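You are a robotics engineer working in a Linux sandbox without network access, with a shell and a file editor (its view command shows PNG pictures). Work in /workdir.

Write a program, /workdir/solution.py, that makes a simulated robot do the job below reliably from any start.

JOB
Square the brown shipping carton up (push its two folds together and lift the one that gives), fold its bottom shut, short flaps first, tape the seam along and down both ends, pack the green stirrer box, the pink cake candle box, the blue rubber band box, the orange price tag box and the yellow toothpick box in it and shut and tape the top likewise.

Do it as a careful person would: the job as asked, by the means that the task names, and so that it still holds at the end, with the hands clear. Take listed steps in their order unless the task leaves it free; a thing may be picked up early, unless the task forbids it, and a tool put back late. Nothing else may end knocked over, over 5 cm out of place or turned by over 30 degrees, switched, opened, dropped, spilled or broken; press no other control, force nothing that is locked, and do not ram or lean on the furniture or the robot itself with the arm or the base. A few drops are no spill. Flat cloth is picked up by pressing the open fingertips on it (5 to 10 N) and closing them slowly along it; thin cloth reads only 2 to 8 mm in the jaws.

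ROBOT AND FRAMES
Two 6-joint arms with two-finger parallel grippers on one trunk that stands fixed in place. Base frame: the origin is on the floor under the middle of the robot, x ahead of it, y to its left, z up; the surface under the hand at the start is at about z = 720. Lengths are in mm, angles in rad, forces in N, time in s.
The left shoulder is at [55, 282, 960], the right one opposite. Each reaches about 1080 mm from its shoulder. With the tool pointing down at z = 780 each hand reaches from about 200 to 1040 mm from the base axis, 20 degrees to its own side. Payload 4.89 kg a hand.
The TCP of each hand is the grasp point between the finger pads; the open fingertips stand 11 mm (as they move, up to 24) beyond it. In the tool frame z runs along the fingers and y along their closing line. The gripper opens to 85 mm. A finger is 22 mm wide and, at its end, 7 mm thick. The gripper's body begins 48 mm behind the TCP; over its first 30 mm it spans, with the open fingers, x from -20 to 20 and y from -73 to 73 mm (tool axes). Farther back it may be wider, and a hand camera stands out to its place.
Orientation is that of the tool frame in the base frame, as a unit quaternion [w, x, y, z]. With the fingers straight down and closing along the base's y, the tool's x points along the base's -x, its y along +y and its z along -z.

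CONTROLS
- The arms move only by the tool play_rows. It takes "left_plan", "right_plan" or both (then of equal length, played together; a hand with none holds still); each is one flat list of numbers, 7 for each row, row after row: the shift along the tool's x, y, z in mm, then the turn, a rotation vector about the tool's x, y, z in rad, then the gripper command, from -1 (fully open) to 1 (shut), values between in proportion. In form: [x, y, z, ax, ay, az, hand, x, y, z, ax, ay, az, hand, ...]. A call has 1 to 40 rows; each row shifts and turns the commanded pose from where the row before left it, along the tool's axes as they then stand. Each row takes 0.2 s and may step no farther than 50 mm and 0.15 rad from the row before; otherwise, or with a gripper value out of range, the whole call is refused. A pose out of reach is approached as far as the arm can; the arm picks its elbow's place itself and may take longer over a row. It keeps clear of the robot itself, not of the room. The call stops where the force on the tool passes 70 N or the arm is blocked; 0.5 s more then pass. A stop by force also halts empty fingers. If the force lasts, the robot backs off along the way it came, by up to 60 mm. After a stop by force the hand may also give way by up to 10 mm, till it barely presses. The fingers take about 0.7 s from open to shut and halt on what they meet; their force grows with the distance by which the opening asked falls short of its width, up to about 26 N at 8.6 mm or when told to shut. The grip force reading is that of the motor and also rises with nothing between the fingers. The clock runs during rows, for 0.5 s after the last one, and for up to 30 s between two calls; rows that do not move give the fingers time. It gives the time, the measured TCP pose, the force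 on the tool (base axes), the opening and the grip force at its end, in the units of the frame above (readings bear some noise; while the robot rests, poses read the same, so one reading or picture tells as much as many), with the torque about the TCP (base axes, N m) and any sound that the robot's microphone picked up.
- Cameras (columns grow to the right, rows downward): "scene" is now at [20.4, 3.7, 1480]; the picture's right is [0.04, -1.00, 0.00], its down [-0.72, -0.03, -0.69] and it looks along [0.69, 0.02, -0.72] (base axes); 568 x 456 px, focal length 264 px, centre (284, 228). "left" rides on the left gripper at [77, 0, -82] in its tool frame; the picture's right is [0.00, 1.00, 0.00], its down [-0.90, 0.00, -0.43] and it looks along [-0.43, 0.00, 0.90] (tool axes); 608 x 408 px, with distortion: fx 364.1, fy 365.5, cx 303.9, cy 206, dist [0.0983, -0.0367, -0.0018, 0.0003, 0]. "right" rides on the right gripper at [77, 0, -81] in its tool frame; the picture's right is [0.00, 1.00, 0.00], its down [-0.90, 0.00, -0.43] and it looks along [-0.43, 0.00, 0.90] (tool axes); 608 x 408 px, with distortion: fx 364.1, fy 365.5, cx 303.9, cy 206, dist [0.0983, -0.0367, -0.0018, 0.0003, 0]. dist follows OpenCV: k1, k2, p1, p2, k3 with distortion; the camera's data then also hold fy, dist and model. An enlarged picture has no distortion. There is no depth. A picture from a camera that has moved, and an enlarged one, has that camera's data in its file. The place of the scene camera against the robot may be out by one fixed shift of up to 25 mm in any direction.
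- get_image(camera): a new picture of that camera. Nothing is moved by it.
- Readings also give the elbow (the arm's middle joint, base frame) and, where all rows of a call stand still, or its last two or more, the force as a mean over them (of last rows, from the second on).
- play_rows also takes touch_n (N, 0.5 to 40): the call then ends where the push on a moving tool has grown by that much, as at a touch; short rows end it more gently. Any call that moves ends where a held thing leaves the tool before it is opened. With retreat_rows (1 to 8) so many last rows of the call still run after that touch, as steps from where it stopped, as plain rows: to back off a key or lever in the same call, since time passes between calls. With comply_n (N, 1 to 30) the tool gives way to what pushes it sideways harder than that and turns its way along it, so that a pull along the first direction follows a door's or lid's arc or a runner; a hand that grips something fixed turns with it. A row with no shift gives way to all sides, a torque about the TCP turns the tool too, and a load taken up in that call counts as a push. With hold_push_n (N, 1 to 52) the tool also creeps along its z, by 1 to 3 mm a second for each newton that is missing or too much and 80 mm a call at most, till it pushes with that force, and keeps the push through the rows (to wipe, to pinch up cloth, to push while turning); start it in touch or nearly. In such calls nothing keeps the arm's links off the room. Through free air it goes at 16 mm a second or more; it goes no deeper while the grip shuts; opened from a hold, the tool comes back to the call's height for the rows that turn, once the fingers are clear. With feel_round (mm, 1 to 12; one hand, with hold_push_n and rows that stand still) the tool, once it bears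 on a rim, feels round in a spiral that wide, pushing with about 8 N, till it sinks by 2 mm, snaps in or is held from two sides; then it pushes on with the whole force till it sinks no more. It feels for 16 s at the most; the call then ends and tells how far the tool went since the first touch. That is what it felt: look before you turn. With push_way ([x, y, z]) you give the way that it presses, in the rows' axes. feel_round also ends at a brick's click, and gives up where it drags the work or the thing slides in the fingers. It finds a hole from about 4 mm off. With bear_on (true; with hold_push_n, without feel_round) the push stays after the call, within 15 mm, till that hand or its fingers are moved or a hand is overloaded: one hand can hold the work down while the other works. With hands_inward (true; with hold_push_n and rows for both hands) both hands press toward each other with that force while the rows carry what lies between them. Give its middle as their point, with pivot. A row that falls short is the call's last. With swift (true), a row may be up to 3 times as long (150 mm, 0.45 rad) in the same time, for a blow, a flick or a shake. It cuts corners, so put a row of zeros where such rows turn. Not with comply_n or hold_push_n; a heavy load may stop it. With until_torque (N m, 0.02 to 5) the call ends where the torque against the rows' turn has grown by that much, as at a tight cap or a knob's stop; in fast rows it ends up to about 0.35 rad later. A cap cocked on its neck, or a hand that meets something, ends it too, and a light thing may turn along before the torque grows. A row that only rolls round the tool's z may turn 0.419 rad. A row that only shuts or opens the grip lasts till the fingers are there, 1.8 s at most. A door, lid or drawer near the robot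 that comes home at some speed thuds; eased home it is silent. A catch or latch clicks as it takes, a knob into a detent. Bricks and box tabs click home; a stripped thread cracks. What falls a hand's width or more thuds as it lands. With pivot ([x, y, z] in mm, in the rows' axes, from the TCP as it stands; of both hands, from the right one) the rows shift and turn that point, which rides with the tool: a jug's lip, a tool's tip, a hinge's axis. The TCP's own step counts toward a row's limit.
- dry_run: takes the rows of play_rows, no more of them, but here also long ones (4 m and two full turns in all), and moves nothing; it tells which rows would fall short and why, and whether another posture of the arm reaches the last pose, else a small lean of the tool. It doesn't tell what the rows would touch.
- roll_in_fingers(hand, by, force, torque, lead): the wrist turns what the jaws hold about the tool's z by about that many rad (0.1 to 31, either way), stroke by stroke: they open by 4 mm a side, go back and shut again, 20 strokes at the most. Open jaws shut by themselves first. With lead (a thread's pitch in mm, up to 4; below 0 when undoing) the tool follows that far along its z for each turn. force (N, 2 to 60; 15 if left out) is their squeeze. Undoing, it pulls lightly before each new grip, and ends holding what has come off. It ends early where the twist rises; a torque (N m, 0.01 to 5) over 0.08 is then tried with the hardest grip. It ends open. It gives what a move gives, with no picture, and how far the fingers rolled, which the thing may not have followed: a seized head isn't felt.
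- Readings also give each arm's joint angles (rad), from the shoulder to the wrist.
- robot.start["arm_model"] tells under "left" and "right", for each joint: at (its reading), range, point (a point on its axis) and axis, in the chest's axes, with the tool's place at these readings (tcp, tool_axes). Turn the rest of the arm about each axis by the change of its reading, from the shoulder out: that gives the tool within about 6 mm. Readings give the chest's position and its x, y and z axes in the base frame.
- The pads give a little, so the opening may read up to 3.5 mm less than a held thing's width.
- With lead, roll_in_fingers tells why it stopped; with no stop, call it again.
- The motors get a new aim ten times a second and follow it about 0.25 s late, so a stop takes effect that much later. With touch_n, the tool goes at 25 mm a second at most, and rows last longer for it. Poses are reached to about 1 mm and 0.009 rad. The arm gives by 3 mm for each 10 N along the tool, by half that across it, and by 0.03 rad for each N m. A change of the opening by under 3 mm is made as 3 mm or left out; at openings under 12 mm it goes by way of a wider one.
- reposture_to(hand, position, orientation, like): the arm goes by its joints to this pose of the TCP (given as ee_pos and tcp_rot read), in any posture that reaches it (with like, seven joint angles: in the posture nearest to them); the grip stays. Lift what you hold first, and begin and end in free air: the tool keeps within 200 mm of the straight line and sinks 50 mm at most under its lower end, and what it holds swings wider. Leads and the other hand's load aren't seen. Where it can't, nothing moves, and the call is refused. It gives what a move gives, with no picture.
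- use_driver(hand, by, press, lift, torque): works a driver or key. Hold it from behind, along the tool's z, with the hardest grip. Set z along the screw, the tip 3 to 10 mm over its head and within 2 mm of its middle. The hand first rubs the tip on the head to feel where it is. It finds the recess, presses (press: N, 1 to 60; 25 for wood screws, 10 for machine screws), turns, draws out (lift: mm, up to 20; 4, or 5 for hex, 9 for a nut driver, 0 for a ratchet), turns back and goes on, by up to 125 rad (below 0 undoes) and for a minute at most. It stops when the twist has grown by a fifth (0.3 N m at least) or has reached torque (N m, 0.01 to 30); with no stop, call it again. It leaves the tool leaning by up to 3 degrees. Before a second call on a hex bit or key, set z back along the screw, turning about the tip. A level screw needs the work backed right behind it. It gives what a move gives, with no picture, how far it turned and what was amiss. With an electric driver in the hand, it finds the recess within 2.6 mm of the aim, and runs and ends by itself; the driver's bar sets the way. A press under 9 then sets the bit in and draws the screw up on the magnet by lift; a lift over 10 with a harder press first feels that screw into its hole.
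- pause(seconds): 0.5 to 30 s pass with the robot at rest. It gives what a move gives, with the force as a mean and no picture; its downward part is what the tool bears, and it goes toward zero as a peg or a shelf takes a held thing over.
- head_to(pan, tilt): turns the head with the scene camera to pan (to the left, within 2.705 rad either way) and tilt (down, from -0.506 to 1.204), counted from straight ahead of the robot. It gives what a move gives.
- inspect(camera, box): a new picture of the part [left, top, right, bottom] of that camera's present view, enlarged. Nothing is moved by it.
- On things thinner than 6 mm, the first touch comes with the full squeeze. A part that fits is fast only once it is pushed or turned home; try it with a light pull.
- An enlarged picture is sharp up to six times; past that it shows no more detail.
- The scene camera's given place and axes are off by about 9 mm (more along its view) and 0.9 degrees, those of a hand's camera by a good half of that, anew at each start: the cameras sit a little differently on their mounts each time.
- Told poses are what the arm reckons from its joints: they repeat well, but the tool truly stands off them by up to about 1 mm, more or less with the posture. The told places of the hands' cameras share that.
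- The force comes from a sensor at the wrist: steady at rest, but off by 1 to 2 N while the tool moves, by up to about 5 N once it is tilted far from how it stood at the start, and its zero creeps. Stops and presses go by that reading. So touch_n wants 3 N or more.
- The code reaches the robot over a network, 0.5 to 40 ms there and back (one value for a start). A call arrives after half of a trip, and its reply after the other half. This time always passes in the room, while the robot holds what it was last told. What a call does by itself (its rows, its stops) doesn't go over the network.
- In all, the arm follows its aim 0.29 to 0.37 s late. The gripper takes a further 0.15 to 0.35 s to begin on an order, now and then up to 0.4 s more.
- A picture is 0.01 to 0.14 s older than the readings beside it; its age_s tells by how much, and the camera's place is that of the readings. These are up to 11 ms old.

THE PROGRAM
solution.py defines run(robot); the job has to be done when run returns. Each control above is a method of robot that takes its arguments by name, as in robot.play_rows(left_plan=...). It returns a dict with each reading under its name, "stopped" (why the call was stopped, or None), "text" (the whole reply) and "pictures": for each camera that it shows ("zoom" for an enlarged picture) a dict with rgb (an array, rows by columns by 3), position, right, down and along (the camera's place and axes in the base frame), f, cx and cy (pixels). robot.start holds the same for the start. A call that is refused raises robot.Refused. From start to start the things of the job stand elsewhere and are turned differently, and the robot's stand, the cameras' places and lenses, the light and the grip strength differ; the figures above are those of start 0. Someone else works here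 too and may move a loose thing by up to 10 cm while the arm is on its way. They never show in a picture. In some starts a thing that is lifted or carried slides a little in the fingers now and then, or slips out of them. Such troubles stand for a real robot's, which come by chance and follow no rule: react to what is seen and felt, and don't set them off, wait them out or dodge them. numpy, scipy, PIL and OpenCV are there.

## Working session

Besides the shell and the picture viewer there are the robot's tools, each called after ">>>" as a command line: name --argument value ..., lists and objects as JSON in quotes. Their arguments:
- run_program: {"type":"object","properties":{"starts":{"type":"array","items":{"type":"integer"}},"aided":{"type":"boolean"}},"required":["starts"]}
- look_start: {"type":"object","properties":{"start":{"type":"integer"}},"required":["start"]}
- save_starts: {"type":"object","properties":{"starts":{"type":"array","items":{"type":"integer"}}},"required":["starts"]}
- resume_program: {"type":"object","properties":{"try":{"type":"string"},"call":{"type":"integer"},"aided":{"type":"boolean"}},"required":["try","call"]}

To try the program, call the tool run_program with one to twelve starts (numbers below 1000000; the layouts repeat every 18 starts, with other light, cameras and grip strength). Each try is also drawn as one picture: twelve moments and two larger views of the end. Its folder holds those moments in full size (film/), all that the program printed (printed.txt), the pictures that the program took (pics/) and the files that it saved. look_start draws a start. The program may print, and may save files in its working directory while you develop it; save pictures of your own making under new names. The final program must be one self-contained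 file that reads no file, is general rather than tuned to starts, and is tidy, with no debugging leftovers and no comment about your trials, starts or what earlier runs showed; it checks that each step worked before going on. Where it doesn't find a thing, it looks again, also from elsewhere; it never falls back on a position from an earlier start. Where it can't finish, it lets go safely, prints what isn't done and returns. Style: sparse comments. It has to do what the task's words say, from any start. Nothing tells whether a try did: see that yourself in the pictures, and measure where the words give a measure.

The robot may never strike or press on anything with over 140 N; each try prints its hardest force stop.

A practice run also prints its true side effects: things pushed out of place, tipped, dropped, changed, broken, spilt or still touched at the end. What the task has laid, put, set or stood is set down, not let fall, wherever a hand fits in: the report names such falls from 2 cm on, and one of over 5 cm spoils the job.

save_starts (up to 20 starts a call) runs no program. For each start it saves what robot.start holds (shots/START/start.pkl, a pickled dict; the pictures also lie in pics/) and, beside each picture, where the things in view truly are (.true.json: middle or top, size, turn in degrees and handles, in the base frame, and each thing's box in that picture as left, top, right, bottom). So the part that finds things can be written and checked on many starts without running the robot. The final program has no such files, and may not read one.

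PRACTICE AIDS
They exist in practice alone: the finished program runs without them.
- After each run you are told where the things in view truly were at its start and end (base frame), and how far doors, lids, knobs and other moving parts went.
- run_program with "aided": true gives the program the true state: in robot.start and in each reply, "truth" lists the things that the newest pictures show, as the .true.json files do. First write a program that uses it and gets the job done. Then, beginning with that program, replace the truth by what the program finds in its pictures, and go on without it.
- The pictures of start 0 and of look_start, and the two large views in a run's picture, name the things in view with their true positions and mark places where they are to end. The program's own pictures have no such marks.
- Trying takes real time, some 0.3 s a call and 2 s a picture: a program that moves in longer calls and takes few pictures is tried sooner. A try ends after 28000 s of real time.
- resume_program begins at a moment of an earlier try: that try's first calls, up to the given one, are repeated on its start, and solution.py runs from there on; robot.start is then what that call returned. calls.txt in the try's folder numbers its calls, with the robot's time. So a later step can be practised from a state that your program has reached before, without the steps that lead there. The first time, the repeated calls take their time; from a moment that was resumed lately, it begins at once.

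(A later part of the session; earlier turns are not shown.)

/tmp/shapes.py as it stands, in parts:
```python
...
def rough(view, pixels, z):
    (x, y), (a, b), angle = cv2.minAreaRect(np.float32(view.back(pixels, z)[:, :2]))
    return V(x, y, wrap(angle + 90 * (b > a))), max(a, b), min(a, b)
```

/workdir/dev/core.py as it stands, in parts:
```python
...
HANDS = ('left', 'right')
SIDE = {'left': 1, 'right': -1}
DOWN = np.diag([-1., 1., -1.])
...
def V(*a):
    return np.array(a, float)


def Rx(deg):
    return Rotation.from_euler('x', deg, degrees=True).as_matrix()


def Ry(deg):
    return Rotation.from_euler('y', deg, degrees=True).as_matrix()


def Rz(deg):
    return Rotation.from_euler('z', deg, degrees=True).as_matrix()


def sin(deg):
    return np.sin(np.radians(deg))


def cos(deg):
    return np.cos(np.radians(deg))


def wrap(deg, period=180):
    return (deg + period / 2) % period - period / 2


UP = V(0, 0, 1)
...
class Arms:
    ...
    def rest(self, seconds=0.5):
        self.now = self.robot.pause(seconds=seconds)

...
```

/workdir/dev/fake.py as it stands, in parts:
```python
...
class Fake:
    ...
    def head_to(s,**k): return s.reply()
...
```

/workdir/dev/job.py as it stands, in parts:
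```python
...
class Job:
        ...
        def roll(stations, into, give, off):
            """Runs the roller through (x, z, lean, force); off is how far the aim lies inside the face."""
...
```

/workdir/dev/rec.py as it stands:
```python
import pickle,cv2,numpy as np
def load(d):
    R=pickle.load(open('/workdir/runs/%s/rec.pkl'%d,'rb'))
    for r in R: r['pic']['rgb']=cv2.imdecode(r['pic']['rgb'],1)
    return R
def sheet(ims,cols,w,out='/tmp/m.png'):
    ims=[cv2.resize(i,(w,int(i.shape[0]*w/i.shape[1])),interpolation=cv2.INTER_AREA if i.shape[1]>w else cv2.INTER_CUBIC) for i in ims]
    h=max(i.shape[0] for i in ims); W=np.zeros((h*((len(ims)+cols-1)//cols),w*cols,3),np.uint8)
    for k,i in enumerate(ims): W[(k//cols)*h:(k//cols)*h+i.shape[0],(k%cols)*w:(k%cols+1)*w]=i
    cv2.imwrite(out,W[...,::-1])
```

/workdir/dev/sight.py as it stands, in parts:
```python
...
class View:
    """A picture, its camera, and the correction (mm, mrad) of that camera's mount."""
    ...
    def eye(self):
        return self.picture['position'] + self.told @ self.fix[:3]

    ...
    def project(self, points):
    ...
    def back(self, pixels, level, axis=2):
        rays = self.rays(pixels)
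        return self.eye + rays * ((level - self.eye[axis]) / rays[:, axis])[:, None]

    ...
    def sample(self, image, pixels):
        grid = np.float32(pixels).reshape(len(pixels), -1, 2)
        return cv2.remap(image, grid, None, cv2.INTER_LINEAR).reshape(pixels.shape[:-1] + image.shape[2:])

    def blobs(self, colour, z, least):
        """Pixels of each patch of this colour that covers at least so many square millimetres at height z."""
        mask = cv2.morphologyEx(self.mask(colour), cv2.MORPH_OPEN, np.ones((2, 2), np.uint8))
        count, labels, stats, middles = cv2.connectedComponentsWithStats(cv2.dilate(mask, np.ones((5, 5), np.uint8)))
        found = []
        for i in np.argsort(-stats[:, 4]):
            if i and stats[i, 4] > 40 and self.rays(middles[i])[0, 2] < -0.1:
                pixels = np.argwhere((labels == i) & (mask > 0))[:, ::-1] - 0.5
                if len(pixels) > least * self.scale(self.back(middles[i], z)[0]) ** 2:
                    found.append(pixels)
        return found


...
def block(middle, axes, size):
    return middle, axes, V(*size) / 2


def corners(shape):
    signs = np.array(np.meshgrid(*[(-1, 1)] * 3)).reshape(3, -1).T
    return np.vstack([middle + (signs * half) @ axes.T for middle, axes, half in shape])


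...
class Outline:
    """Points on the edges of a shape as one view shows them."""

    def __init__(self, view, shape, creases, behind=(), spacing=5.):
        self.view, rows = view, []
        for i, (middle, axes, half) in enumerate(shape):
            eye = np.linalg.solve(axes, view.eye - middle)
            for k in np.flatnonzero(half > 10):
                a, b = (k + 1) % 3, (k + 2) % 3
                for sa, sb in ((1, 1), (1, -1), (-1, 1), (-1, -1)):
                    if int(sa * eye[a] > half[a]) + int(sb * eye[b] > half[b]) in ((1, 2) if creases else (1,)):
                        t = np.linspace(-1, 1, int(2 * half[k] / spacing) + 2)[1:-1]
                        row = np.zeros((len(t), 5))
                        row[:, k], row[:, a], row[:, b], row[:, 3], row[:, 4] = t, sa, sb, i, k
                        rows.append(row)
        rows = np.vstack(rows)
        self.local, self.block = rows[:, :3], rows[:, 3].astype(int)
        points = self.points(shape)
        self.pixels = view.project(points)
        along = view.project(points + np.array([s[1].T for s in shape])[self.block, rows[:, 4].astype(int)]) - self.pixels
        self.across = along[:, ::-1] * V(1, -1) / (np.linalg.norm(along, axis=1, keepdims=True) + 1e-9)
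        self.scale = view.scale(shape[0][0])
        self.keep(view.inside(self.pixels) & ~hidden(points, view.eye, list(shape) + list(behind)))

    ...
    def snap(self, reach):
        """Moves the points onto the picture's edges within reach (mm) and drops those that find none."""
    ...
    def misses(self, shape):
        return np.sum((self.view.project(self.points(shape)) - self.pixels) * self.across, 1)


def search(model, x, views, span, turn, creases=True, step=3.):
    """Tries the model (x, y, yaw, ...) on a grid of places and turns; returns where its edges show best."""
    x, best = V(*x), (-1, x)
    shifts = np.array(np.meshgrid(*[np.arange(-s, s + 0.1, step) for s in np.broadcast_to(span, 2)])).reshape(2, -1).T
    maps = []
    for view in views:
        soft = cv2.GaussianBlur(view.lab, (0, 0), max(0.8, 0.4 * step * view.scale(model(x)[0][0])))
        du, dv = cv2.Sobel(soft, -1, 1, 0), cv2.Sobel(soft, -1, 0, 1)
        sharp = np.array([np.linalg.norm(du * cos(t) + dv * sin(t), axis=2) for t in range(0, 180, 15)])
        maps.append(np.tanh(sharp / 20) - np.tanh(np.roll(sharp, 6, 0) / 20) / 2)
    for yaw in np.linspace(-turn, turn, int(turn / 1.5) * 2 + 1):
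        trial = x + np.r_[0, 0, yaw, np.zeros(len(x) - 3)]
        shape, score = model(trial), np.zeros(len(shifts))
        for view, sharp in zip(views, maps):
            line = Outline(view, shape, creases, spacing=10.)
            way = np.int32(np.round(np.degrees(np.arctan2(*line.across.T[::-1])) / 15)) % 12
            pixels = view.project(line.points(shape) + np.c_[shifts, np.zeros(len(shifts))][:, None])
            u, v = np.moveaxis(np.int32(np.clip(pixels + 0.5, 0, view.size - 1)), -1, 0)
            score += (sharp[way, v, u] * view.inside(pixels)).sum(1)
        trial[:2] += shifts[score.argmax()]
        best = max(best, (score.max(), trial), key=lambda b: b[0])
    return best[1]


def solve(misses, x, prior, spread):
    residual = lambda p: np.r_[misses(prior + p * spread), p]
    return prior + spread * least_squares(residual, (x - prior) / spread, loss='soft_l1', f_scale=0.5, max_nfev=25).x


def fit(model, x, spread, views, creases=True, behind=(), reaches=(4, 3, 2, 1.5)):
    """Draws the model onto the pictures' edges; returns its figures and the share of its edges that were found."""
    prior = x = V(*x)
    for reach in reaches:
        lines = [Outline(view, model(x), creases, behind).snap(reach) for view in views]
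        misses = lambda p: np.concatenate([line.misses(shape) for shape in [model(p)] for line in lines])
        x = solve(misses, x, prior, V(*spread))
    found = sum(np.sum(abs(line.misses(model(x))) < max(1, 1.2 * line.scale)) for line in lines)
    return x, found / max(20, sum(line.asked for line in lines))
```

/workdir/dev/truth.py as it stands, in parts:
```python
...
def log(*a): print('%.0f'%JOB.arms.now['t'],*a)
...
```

View /tmp/m.png

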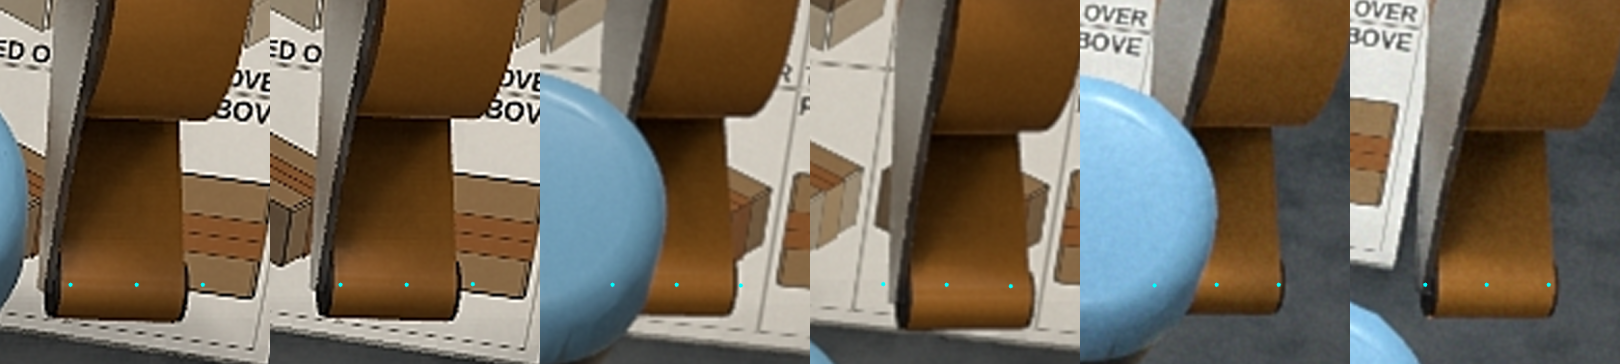

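```bash
cd /workdir; mkdir -p dev/old; cp dev/job.py dev/main.py dev/truth.py dev/check.py dev/core.py dev/old/; cp solution.py dev/old/aided027.py
cat > dev/things.py <<'E'


# ---------------------------------------------------------------- the things of the job

TABLE = 720.

# The carton: half length and width to the middle of the card, which is 2 * SKIN thick.
HALF_X, HALF_Y, SKIN, FLAP = 106.75, 71.75, 1.75, 70.
SHORT_HINGE, LONG_HINGE = 47., 51.  # from the middle of the walls
OPEN_END, SHUT_END, END_WALL = LONG_HINGE + FLAP, LONG_HINGE + SKIN, HALF_X + SKIN
SHORT_FLAP, LONG_FLAP = 134., 204.

GOODS = {'green': (118, 45, 30), 'pink': (100, 50, 26), 'blue': (75, 52, 34),
         'orange': (82, 40, 28), 'yellow': (75, 42, 30)}
BOARDS, BOARD_TOP = {'left': (330, 150), 'right': (180, 110)}, TABLE + 12

# The gun's frame: x along the handle toward the roller, z up as it lies.
HANDLE, HUB, ROLLER, ROLLER_R = V(-86, -18, 0), V(37.5, 11.5, 27), V(141.5, -49, 0), 12.
GUN_MIDDLE, HANDLE_GAP = TABLE + 29, 22.
GUN_GRIP, GUN_AXES = V(-50, -18, 2), Ry(-45) @ DOWN

# hue, its spread, least saturation, least value
COLOURS = {'wood': (38, 14, 0.22, 0.35), 'rim': (30, 16, 0.35, 0.12), 'tape': (32, 9, 0.6, 0.12), 'red': (2, 12, 0.55, 0.22),
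           'green': (128, 38, 0.25, 0.12), 'pink': (338, 24, 0.17, 0.35), 'blue': (220, 12, 0.45, 0.14),
           'orange': (24, 9, 0.62, 0.3), 'yellow': (51, 9, 0.58, 0.28)}


class Frame:
    def __init__(self, origin, yaw, pitch=0., roll=0.):
        self.o, self.yaw, self.R = V(*origin), yaw, Rz(yaw) @ Ry(pitch) @ Rx(roll)

    def __call__(self, x, y, z=0.):
        return self.o + self.R @ V(x, y, z)

    def local(self, point):
        return (point - self.o) @ self.R

    def near(self, other, distance, turn):
        return np.linalg.norm((self.o - other.o)[:2]) < distance and abs(wrap(self.yaw - other.yaw)) < turn


# A model makes a shape of its figures, which begin with x, y and yaw.

def board_model(hand):
    return lambda x: [block(V(x[0], x[1], BOARD_TOP - 1 + sum(x[3:])), Rz(x[2]), (*BOARDS[hand], 0))]


def flat_model(x):
    """The two upper panels of the folded carton, which gapes a little."""
    at = Frame((x[0], x[1], TABLE), x[2])
    return [block(at(0, -70, 12.5), at.R, (2 * OPEN_END, LONG_FLAP, 0)),
            block(at(0, 105, 9.7), at.R @ Rx(-2.3), (2 * (SHORT_HINGE + FLAP), SHORT_FLAP, 0))]


def lying_model(far_end):
    """The carton on an end wall, open toward the robot. Further figure: its skew."""
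    def model(x):
        axes = Rz(x[2]) @ np.array([[1, 0, 0], [0, 1, sin(x[3])], [0, 0, cos(x[3])]])
        middle = V(x[0], x[1], TABLE + END_WALL) + axes @ V((far_end - OPEN_END + 2) / 2, 0, 0)
        return [block(middle, axes, (far_end + OPEN_END - 2, 2 * (HALF_Y + SKIN), 2 * END_WALL))]
    return model


def standing_model(lower_end):
    """Further figures: its skew and, unless it is shut, the inward angles of the left and the right flap."""
    def model(x):
        o, R = V(x[0], x[1], TABLE + lower_end), Rz(x[2]) @ np.array([[1, -sin(x[3]), 0], [0, cos(x[3]), 0], [0, 0, 1]])
        low, high, width = 4 - lower_end, SHORT_HINGE + SKIN, 2 * (HALF_Y + SKIN)
        shape = [block(o + UP * (low + high) / 2, R, (2 * END_WALL, width, high - low))]
        for s, angle in zip((1, -1), x[4:]):
            flap = R @ Rx(s * angle)
            shape += [block(o + R @ V(0, s * HALF_Y, LONG_HINGE) + flap[:, 2] * FLAP / 2, flap, (LONG_FLAP, 2 * SKIN, FLAP)),
                      block(o + R @ V(s * HALF_X, 0, SHORT_HINGE + FLAP / 2), R, (2 * SKIN, SHORT_FLAP, FLAP))]
        return shape if len(x) > 4 else shape + [block(o + UP * LONG_HINGE, R, (LONG_FLAP, width, 2 * SKIN))]
    return model


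def goods_model(size):
    """Further figures: z, pitch and roll."""
    return lambda x: [block(V(x[0], x[1], x[3]), Rz(x[2]) @ Ry(x[4]) @ Rx(x[5]), size)]
E
cat > dev/eyes.py <<'E'


# ---------------------------------------------------------------- finding things

def grid(xs, ys, zs):
    return np.stack(np.meshgrid(xs, ys, zs, indexing='ij'), -1).reshape(-1, 3)


def extent(view, pixels, z):
    """Middle, yaw, length and width of a patch that lies at height z."""
    (x, y), (a, b), angle = cv2.minAreaRect(np.float32(view.back(pixels, z)[:, :2]))
    return V(x, y, z), wrap(angle + 90 * (b > a)), max(a, b), min(a, b)


class Map:
    """The table from above, as one view shows it."""
    CELL = 4.

    def __init__(self, view, z):
        self.view = view
        self.places = np.dstack(np.meshgrid(np.arange(420, 1200, self.CELL), np.arange(-760, 560, self.CELL), [z], indexing='ij'))

    def cover(self, *colours):
        return self.view.sample(np.float32(np.max([self.view.mask(c) for c in colours], 0)), self.view.project(self.places))

    def beyond(self, x, size, places=None):
        offsets = (self.places[..., :2] if places is None else places) - x[:2]
        return np.max(abs(offsets @ Rz(x[2])[:2, :2]) - V(*size) / 2, -1)

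    def rectangle(self, cover, size, turn):
        """The x, y and yaw of the rectangle that suits the cover best."""
        n = int(np.hypot(*size) / 2 / self.CELL) + 6
        offsets, best = np.moveaxis(np.mgrid[-n:n + 1, -n:n + 1], 0, -1) * self.CELL, (-1, None)
        for yaw in range(-turn, turn + 1, 3):
            out = self.beyond(V(0, 0, yaw), size, offsets)
            body, rim, ring = out < 0, (out < 0) & (out > -16), (out > 0) & (out < 12)
            kernel = np.float32(body / body.sum() + rim / rim.sum() - ring / ring.sum())
            score = cv2.filter2D(cover, -1, kernel, borderType=cv2.BORDER_CONSTANT)
            if score.max() > best[0]:
                best = score.max(), V(*self.places.reshape(-1, 3)[score.argmax(), :2], yaw)
        return best[1]


class Eyes:
    """Each finder returns None where the pictures do not bear it out."""

    def __init__(self, robot, arms):
        self.robot, self.arms = robot, arms
        self.fix = {camera: np.zeros(6) for camera in ('scene',) + HANDS}
        robot.head_to(pan=0., tilt=0.8)
        arms.rest()
        self.whole = View(robot.get_image(camera='scene')['pictures']['scene'], self.fix['scene'])

    def hands(self, *hands):
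        self.arms.rest()
        return [View(self.robot.get_image(camera=h)['pictures'][h], self.fix[h]) for h in hands]

    def scene(self, shape, margin):
        """An enlarged picture of the shape and its surroundings."""
        pixels = self.whole.project(corners([(middle, axes, half + margin) for middle, axes, half in shape]))
        box = np.clip([pixels.min(0), pixels.max(0)], 0, self.whole.size).ravel()
        return View(self.robot.inspect(camera='scene', box=[int(v) for v in box])['pictures']['zoom'], self.fix['scene'])

    def table(self):
        return self.scene([block(V(800, -130, TABLE), np.eye(3), (520, 1040, 0))], 10)

    def boards(self, view):
        """Rough places of the goods boards, one on either side of the flat carton."""
        above, size = Map(view, BOARD_TOP - 3), (2 * OPEN_END, 350)
        flat = above.rectangle(above.cover('wood'), size, 45)
        cover = above.cover('wood', *GOODS) * (above.beyond(flat, size) > 3)
        beside = lambda hand: abs(above.places[..., 1] - flat[1] - SIDE[hand] * 320) < 200
        return {h: above.rectangle(np.float32(cover * beside(h)), BOARDS[h], 24) for h in HANDS}

    def calibrate(self, sightings, rough):
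        """Corrects the three cameras so that all (hand, view) pairs agree on that hand's board; returns the boards."""
        def shapes(x):
            for i, fix in enumerate(self.fix.values()):
                fix[:] = x[6 + 6 * i:12 + 6 * i]
            return {h: board_model(h)(x[3 * i:3 * i + 3]) for i, h in enumerate(HANDS)}

        def misses(x):
            shape = shapes(x)
            return np.concatenate([line.misses(shape[h]) for h, line in lines])

        prior = x = np.r_[rough['left'], rough['right'], np.zeros(18)]
        spread = np.r_[[50, 50, 10] * 2, [15] * 3, [12] * 3, ([4] * 3 + [7] * 3) * 2]
        shapes(x)
        lines = []
        for hand, view in sightings:
            model = board_model(hand)
            seen = np.r_[search(model, rough[hand], [view], 54, 6), 0]
            seen, share = fit(model, seen, (15, 15, 3, 10), [view], reaches=(6, 4, 3, 2))
            log('board', hand, seen, share)
            if share > 0.55:
                lines.append((hand, Outline(view, model(seen)).snap(2)))
        if len(lines) < len(sightings) - 1:
            return None
        for _ in range(3):
            x = solve(misses, x, prior, spread)
            shape = shapes(x)
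            lines = [(h, Outline(view, shape[h]).snap(1.5)) for h, view in sightings]
        log('calibrated', x, V(*[100 * line.found(shape[h]) / line.asked for h, line in lines]))
        if all(line.found(shape[h]) > 0.5 * line.asked for h, line in lines):
            return {h: Frame((*x[3 * i:3 * i + 2], BOARD_TOP), x[3 * i + 2]) for i, h in enumerate(HANDS)}

    def front_edge(self, view, behind):
        """Where the table's wooden rim lies, this side of the given x."""
        above = Map(view, TABLE)
        xs, ys = above.places[:, 0, 0], above.places[0, :, 1]
        rim = (above.cover('rim')[:, abs(ys + 130) < 400].mean(1) > 0.75) & (xs < behind)
        return xs[rim].max() + Map.CELL / 2 if rim.any() else None

    def flat(self):
        above = Map(self.table(), TABLE + 10)
        x = above.rectangle(above.cover('wood'), (2 * OPEN_END, 350), 45)
        views = [self.scene(flat_model(x), 25)]
        x, share = fit(flat_model, search(flat_model, x, views, 15, 5), (5, 5, 3), views)
        log('flat', x, share)
        if share > 0.4:
            return Frame((x[0], x[1], TABLE), x[2])

    def carton(self, model, guess, more, hands=()):
        """The carton's figures; more holds first guesses of those after the yaw."""
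        start = V(*guess.o[:2], guess.yaw, *more)
        near = self.hands(*hands) if hands else []
        for span, turn, step in ((27, 9, 3.), (120, 30, 6.)):
            views = [self.scene(model(start), span)] + near
            x = search(model, start, views, span, turn, step)
            x, share = fit(model, x, (6, 6, 3, 5, 8, 8)[:len(x)], views, reaches=(6, 4, 3, 2, 1.5))
            log('carton', x, share)
            if share > (0.35 if hands else 0.48):
                return x

    def goods_at(self, name, size, x, views, span, turn):
        """Fits a box near x; returns how well it shows, and its figures."""
        model = goods_model(size)
        x = search(model, x, views, span, turn, 2.)
        x, share = fit(model, x, (5, 5, 5, 3, 4, 0.7), views, reaches=(3, 3, 2, 1.5))
        middle, axes, half = model(x)[0]
        top = middle + (grid(np.linspace(-0.9, 0.9, 15), np.linspace(-0.85, 0.85, 9), [1]) * half) @ axes.T
        coloured = max(view.share(view.mask(name), top) for view in views)
        label = max(view.share(np.uint8((view.hsv[..., 1] < 0.25) & (view.hsv[..., 2] > 0.45)), top) for view in views)
        return share * min(1, coloured / 0.25) * min(1, coloured + label + 0.3) * (1 if label > 0.1 else 0.75), x

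    def goods(self, name, views, levels=(BOARD_TOP,), fallen=False):
        """Looks for a box that rests at one of these levels; returns its frame and its size in that frame."""
        a, b, c = GOODS[name]
        best = 0.5, None, None
        for size in ((a, b, c), (a, c, b), (b, c, a))[:3 if fallen else 1]:
            for level in levels:
                tried = []
                for view in views:
                    for pixels in view.blobs(name, level + size[2], 300)[:3]:
                        middle, yaw, length, _ = extent(view, pixels, level + 0.75 * size[2])
                        if 0.5 * size[0] < length < a + 55 and all(np.linalg.norm(middle - t) > 20 for t in tried):
                            tried.append(middle)
                            worth, x = self.goods_at(name, size, (*middle[:2], yaw, level + size[2] / 2, 0, 0), views, 18, 36)
                            log(name, size, x, worth)
                            best = max(best, (worth - 0.05 * (size[1] != b), x, size), key=lambda found: found[0])
        _, x, size = best
        return size and (Frame((x[0], x[1], x[3]), x[2], x[4], x[5]), size)

    def gun(self, view):
        """By its red handle and the red hub of its roll."""
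        patches = view.blobs('red', GUN_MIDDLE, 1200)
        handles = [e for e in (extent(view, p, GUN_MIDDLE) for p in patches) if 110 < e[2] < 185 and e[3] < 65]
        hubs = [e for e in (extent(view, p, GUN_MIDDLE + HUB[2]) for p in patches) if 55 < e[3] and e[2] < 85]
        for handle, along, _, _ in handles:
            for hub, _, _, _ in hubs:
                seen, known = (hub - handle)[:2], (HUB - HANDLE)[:2]
                yaw = wrap(np.degrees(np.arctan2(*seen[::-1]) - np.arctan2(*known[::-1])), 360)
                if abs(np.linalg.norm(seen) - np.linalg.norm(known)) < 14 and abs(wrap(yaw - along)) < 10:
                    return Frame((hub + handle - Rz(yaw) @ (HUB + HANDLE)) / 2, yaw)

    def roller(self, place, axes):
        """How far the held gun's roller is from this place, along the gun's x and z."""
        view = self.scene([block(place, axes, (0, 0, 0))], 70)
        axis = axes[:, 2]
        toward = view.eye - place - axis * ((view.eye - place) @ axis)
        toward /= np.linalg.norm(toward)
        down = np.cross(axis, toward) * np.sign(np.cross(axis, toward) @ axes[:, 0])
        steps = np.arange(-70, 70.1, 0.5)
        points = place + 0.8 * ROLLER_R * toward + steps[:, None, None] * down + steps[:, None] * axis
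        cover = view.sample(np.float32(view.mask('tape')), view.project(points))
        t, s = np.mgrid[-20:20.1:0.5, -32:32.1:0.5]
        band = (t < ROLLER_R) & (abs(s) < 24)
        zones = (band & (t > -8), 1), ((t > ROLLER_R) & (abs(s) < 24), -0.5), ((abs(t - 2) < 10) & (abs(s) > 24), -0.5)
        score = cv2.filter2D(cover, -1, np.float32(sum(zone * weight / zone.sum() for zone, weight in zones)))[80:-80, 80:-80]
        row, column = np.unravel_index(score.argmax(), score.shape)
        log('roller', steps[80 + row] / (down @ axes[:, 0]), steps[80 + column], score.max())
        if score.max() > 0.6:
            return V(steps[80 + row] / (down @ axes[:, 0]), steps[80 + column])

    def taped(self, view, box, xs, zs):
        """Whether there is tape on both sides of the seam at each of these places (z from the top)."""
        mask = view.mask('tape')
        shares = [view.share(mask, box.o + grid([x], [-14, -9, 9, 14], [SHUT_END + z]) @ box.R.T) for x in xs for z in zs]
        log('tape', ''.join(str(int(s * 4)) for s in shares))
        return min(shares) > 0.6
E
python3 - <<'E'
s=open('/workdir/dev/sight.py').read()
s=s.replace("def __init__(self, view, shape, creases, behind=(), spacing=5.):","def __init__(self, view, shape, spacing=5.):")
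s=s.replace("if int(sa * eye[a] > half[a]) + int(sb * eye[b] > half[b]) in ((1, 2) if creases else (1,)):",
 "if sa * eye[a] > half[a] and (half[b] or sb > 0) or sb * eye[b] > half[b] and half[b] + (sb > 0) > 0:")
s=s.replace("list(shape) + list(behind)","shape")
s=s.replace("def search(model, x, views, span, turn, creases=True, step=3.):","def search(model, x, views, span, turn, step=3.):").replace("Outline(view, shape, creases, spacing=10.)","Outline(view, shape, 10.)")
s=s.replace("def fit(model, x, spread, views, creases=True, behind=(), reaches=(4, 3, 2, 1.5)):","def fit(model, x, spread, views, reaches=(4, 3, 2, 1.5)):").replace("Outline(view, model(x), creases, behind)","Outline(view, model(x))")
s=s.replace("""    found = sum(np.sum(abs(line.misses(model(x))) < max(1, 1.2 * line.scale)) for line in lines)
    return x, found / max(20, sum(line.asked for line in lines))""","""    return x, sum(line.found(model(x)) for line in lines) / max(20, sum(line.asked for line in lines))""")
s=s.replace("""* self.across, 1)

""","""* self.across, 1)

    def found(self, shape):
        return np.sum(abs(self.misses(shape)) < max(1, 1.2 * self.scale))

""",1)
s=s.replace('''    def blobs(self''','''    def share(self, mask, points):
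        return self.sample(np.float32(mask), self.project(points)[None]).mean()

    def blobs(self''')
# a sheet shows each of its four edges once
s=s.replace("if sa * eye[a] > half[a] and (half[b] or sb > 0) or sb * eye[b] > half[b] and half[b] + (sb > 0) > 0:",
 "facing = [s * eye[j] > half[j] for s, j in ((sa, a), (sb, b)) if half[j] or half[2]]\n                    if any(facing):")
s=s.replace("""facing = [s * eye[j] > half[j] for s, j in ((sa, a), (sb, b)) if half[j] or half[2]]
                    if any(facing):""","""facing = [s * eye[j] > half[j] for s, j in ((sa, a), (sb, b)) if half.all() or not half[j]]
                    if any(facing):""")
open('/workdir/dev/sight.py','w').write(s)
E
grep -n "facing" -A2 dev/sight.py
```

```text
104:                    facing = [s * eye[j] > half[j] for s, j in ((sa, a), (sb, b)) if half.all() or not half[j]]
105:                    if any(facing):
106-                        t = np.linspace(-1, 1, int(2 * half[k] / spacing) + 2)[1:-1]
107-                        row = np.zeros((len(t), 5))
```

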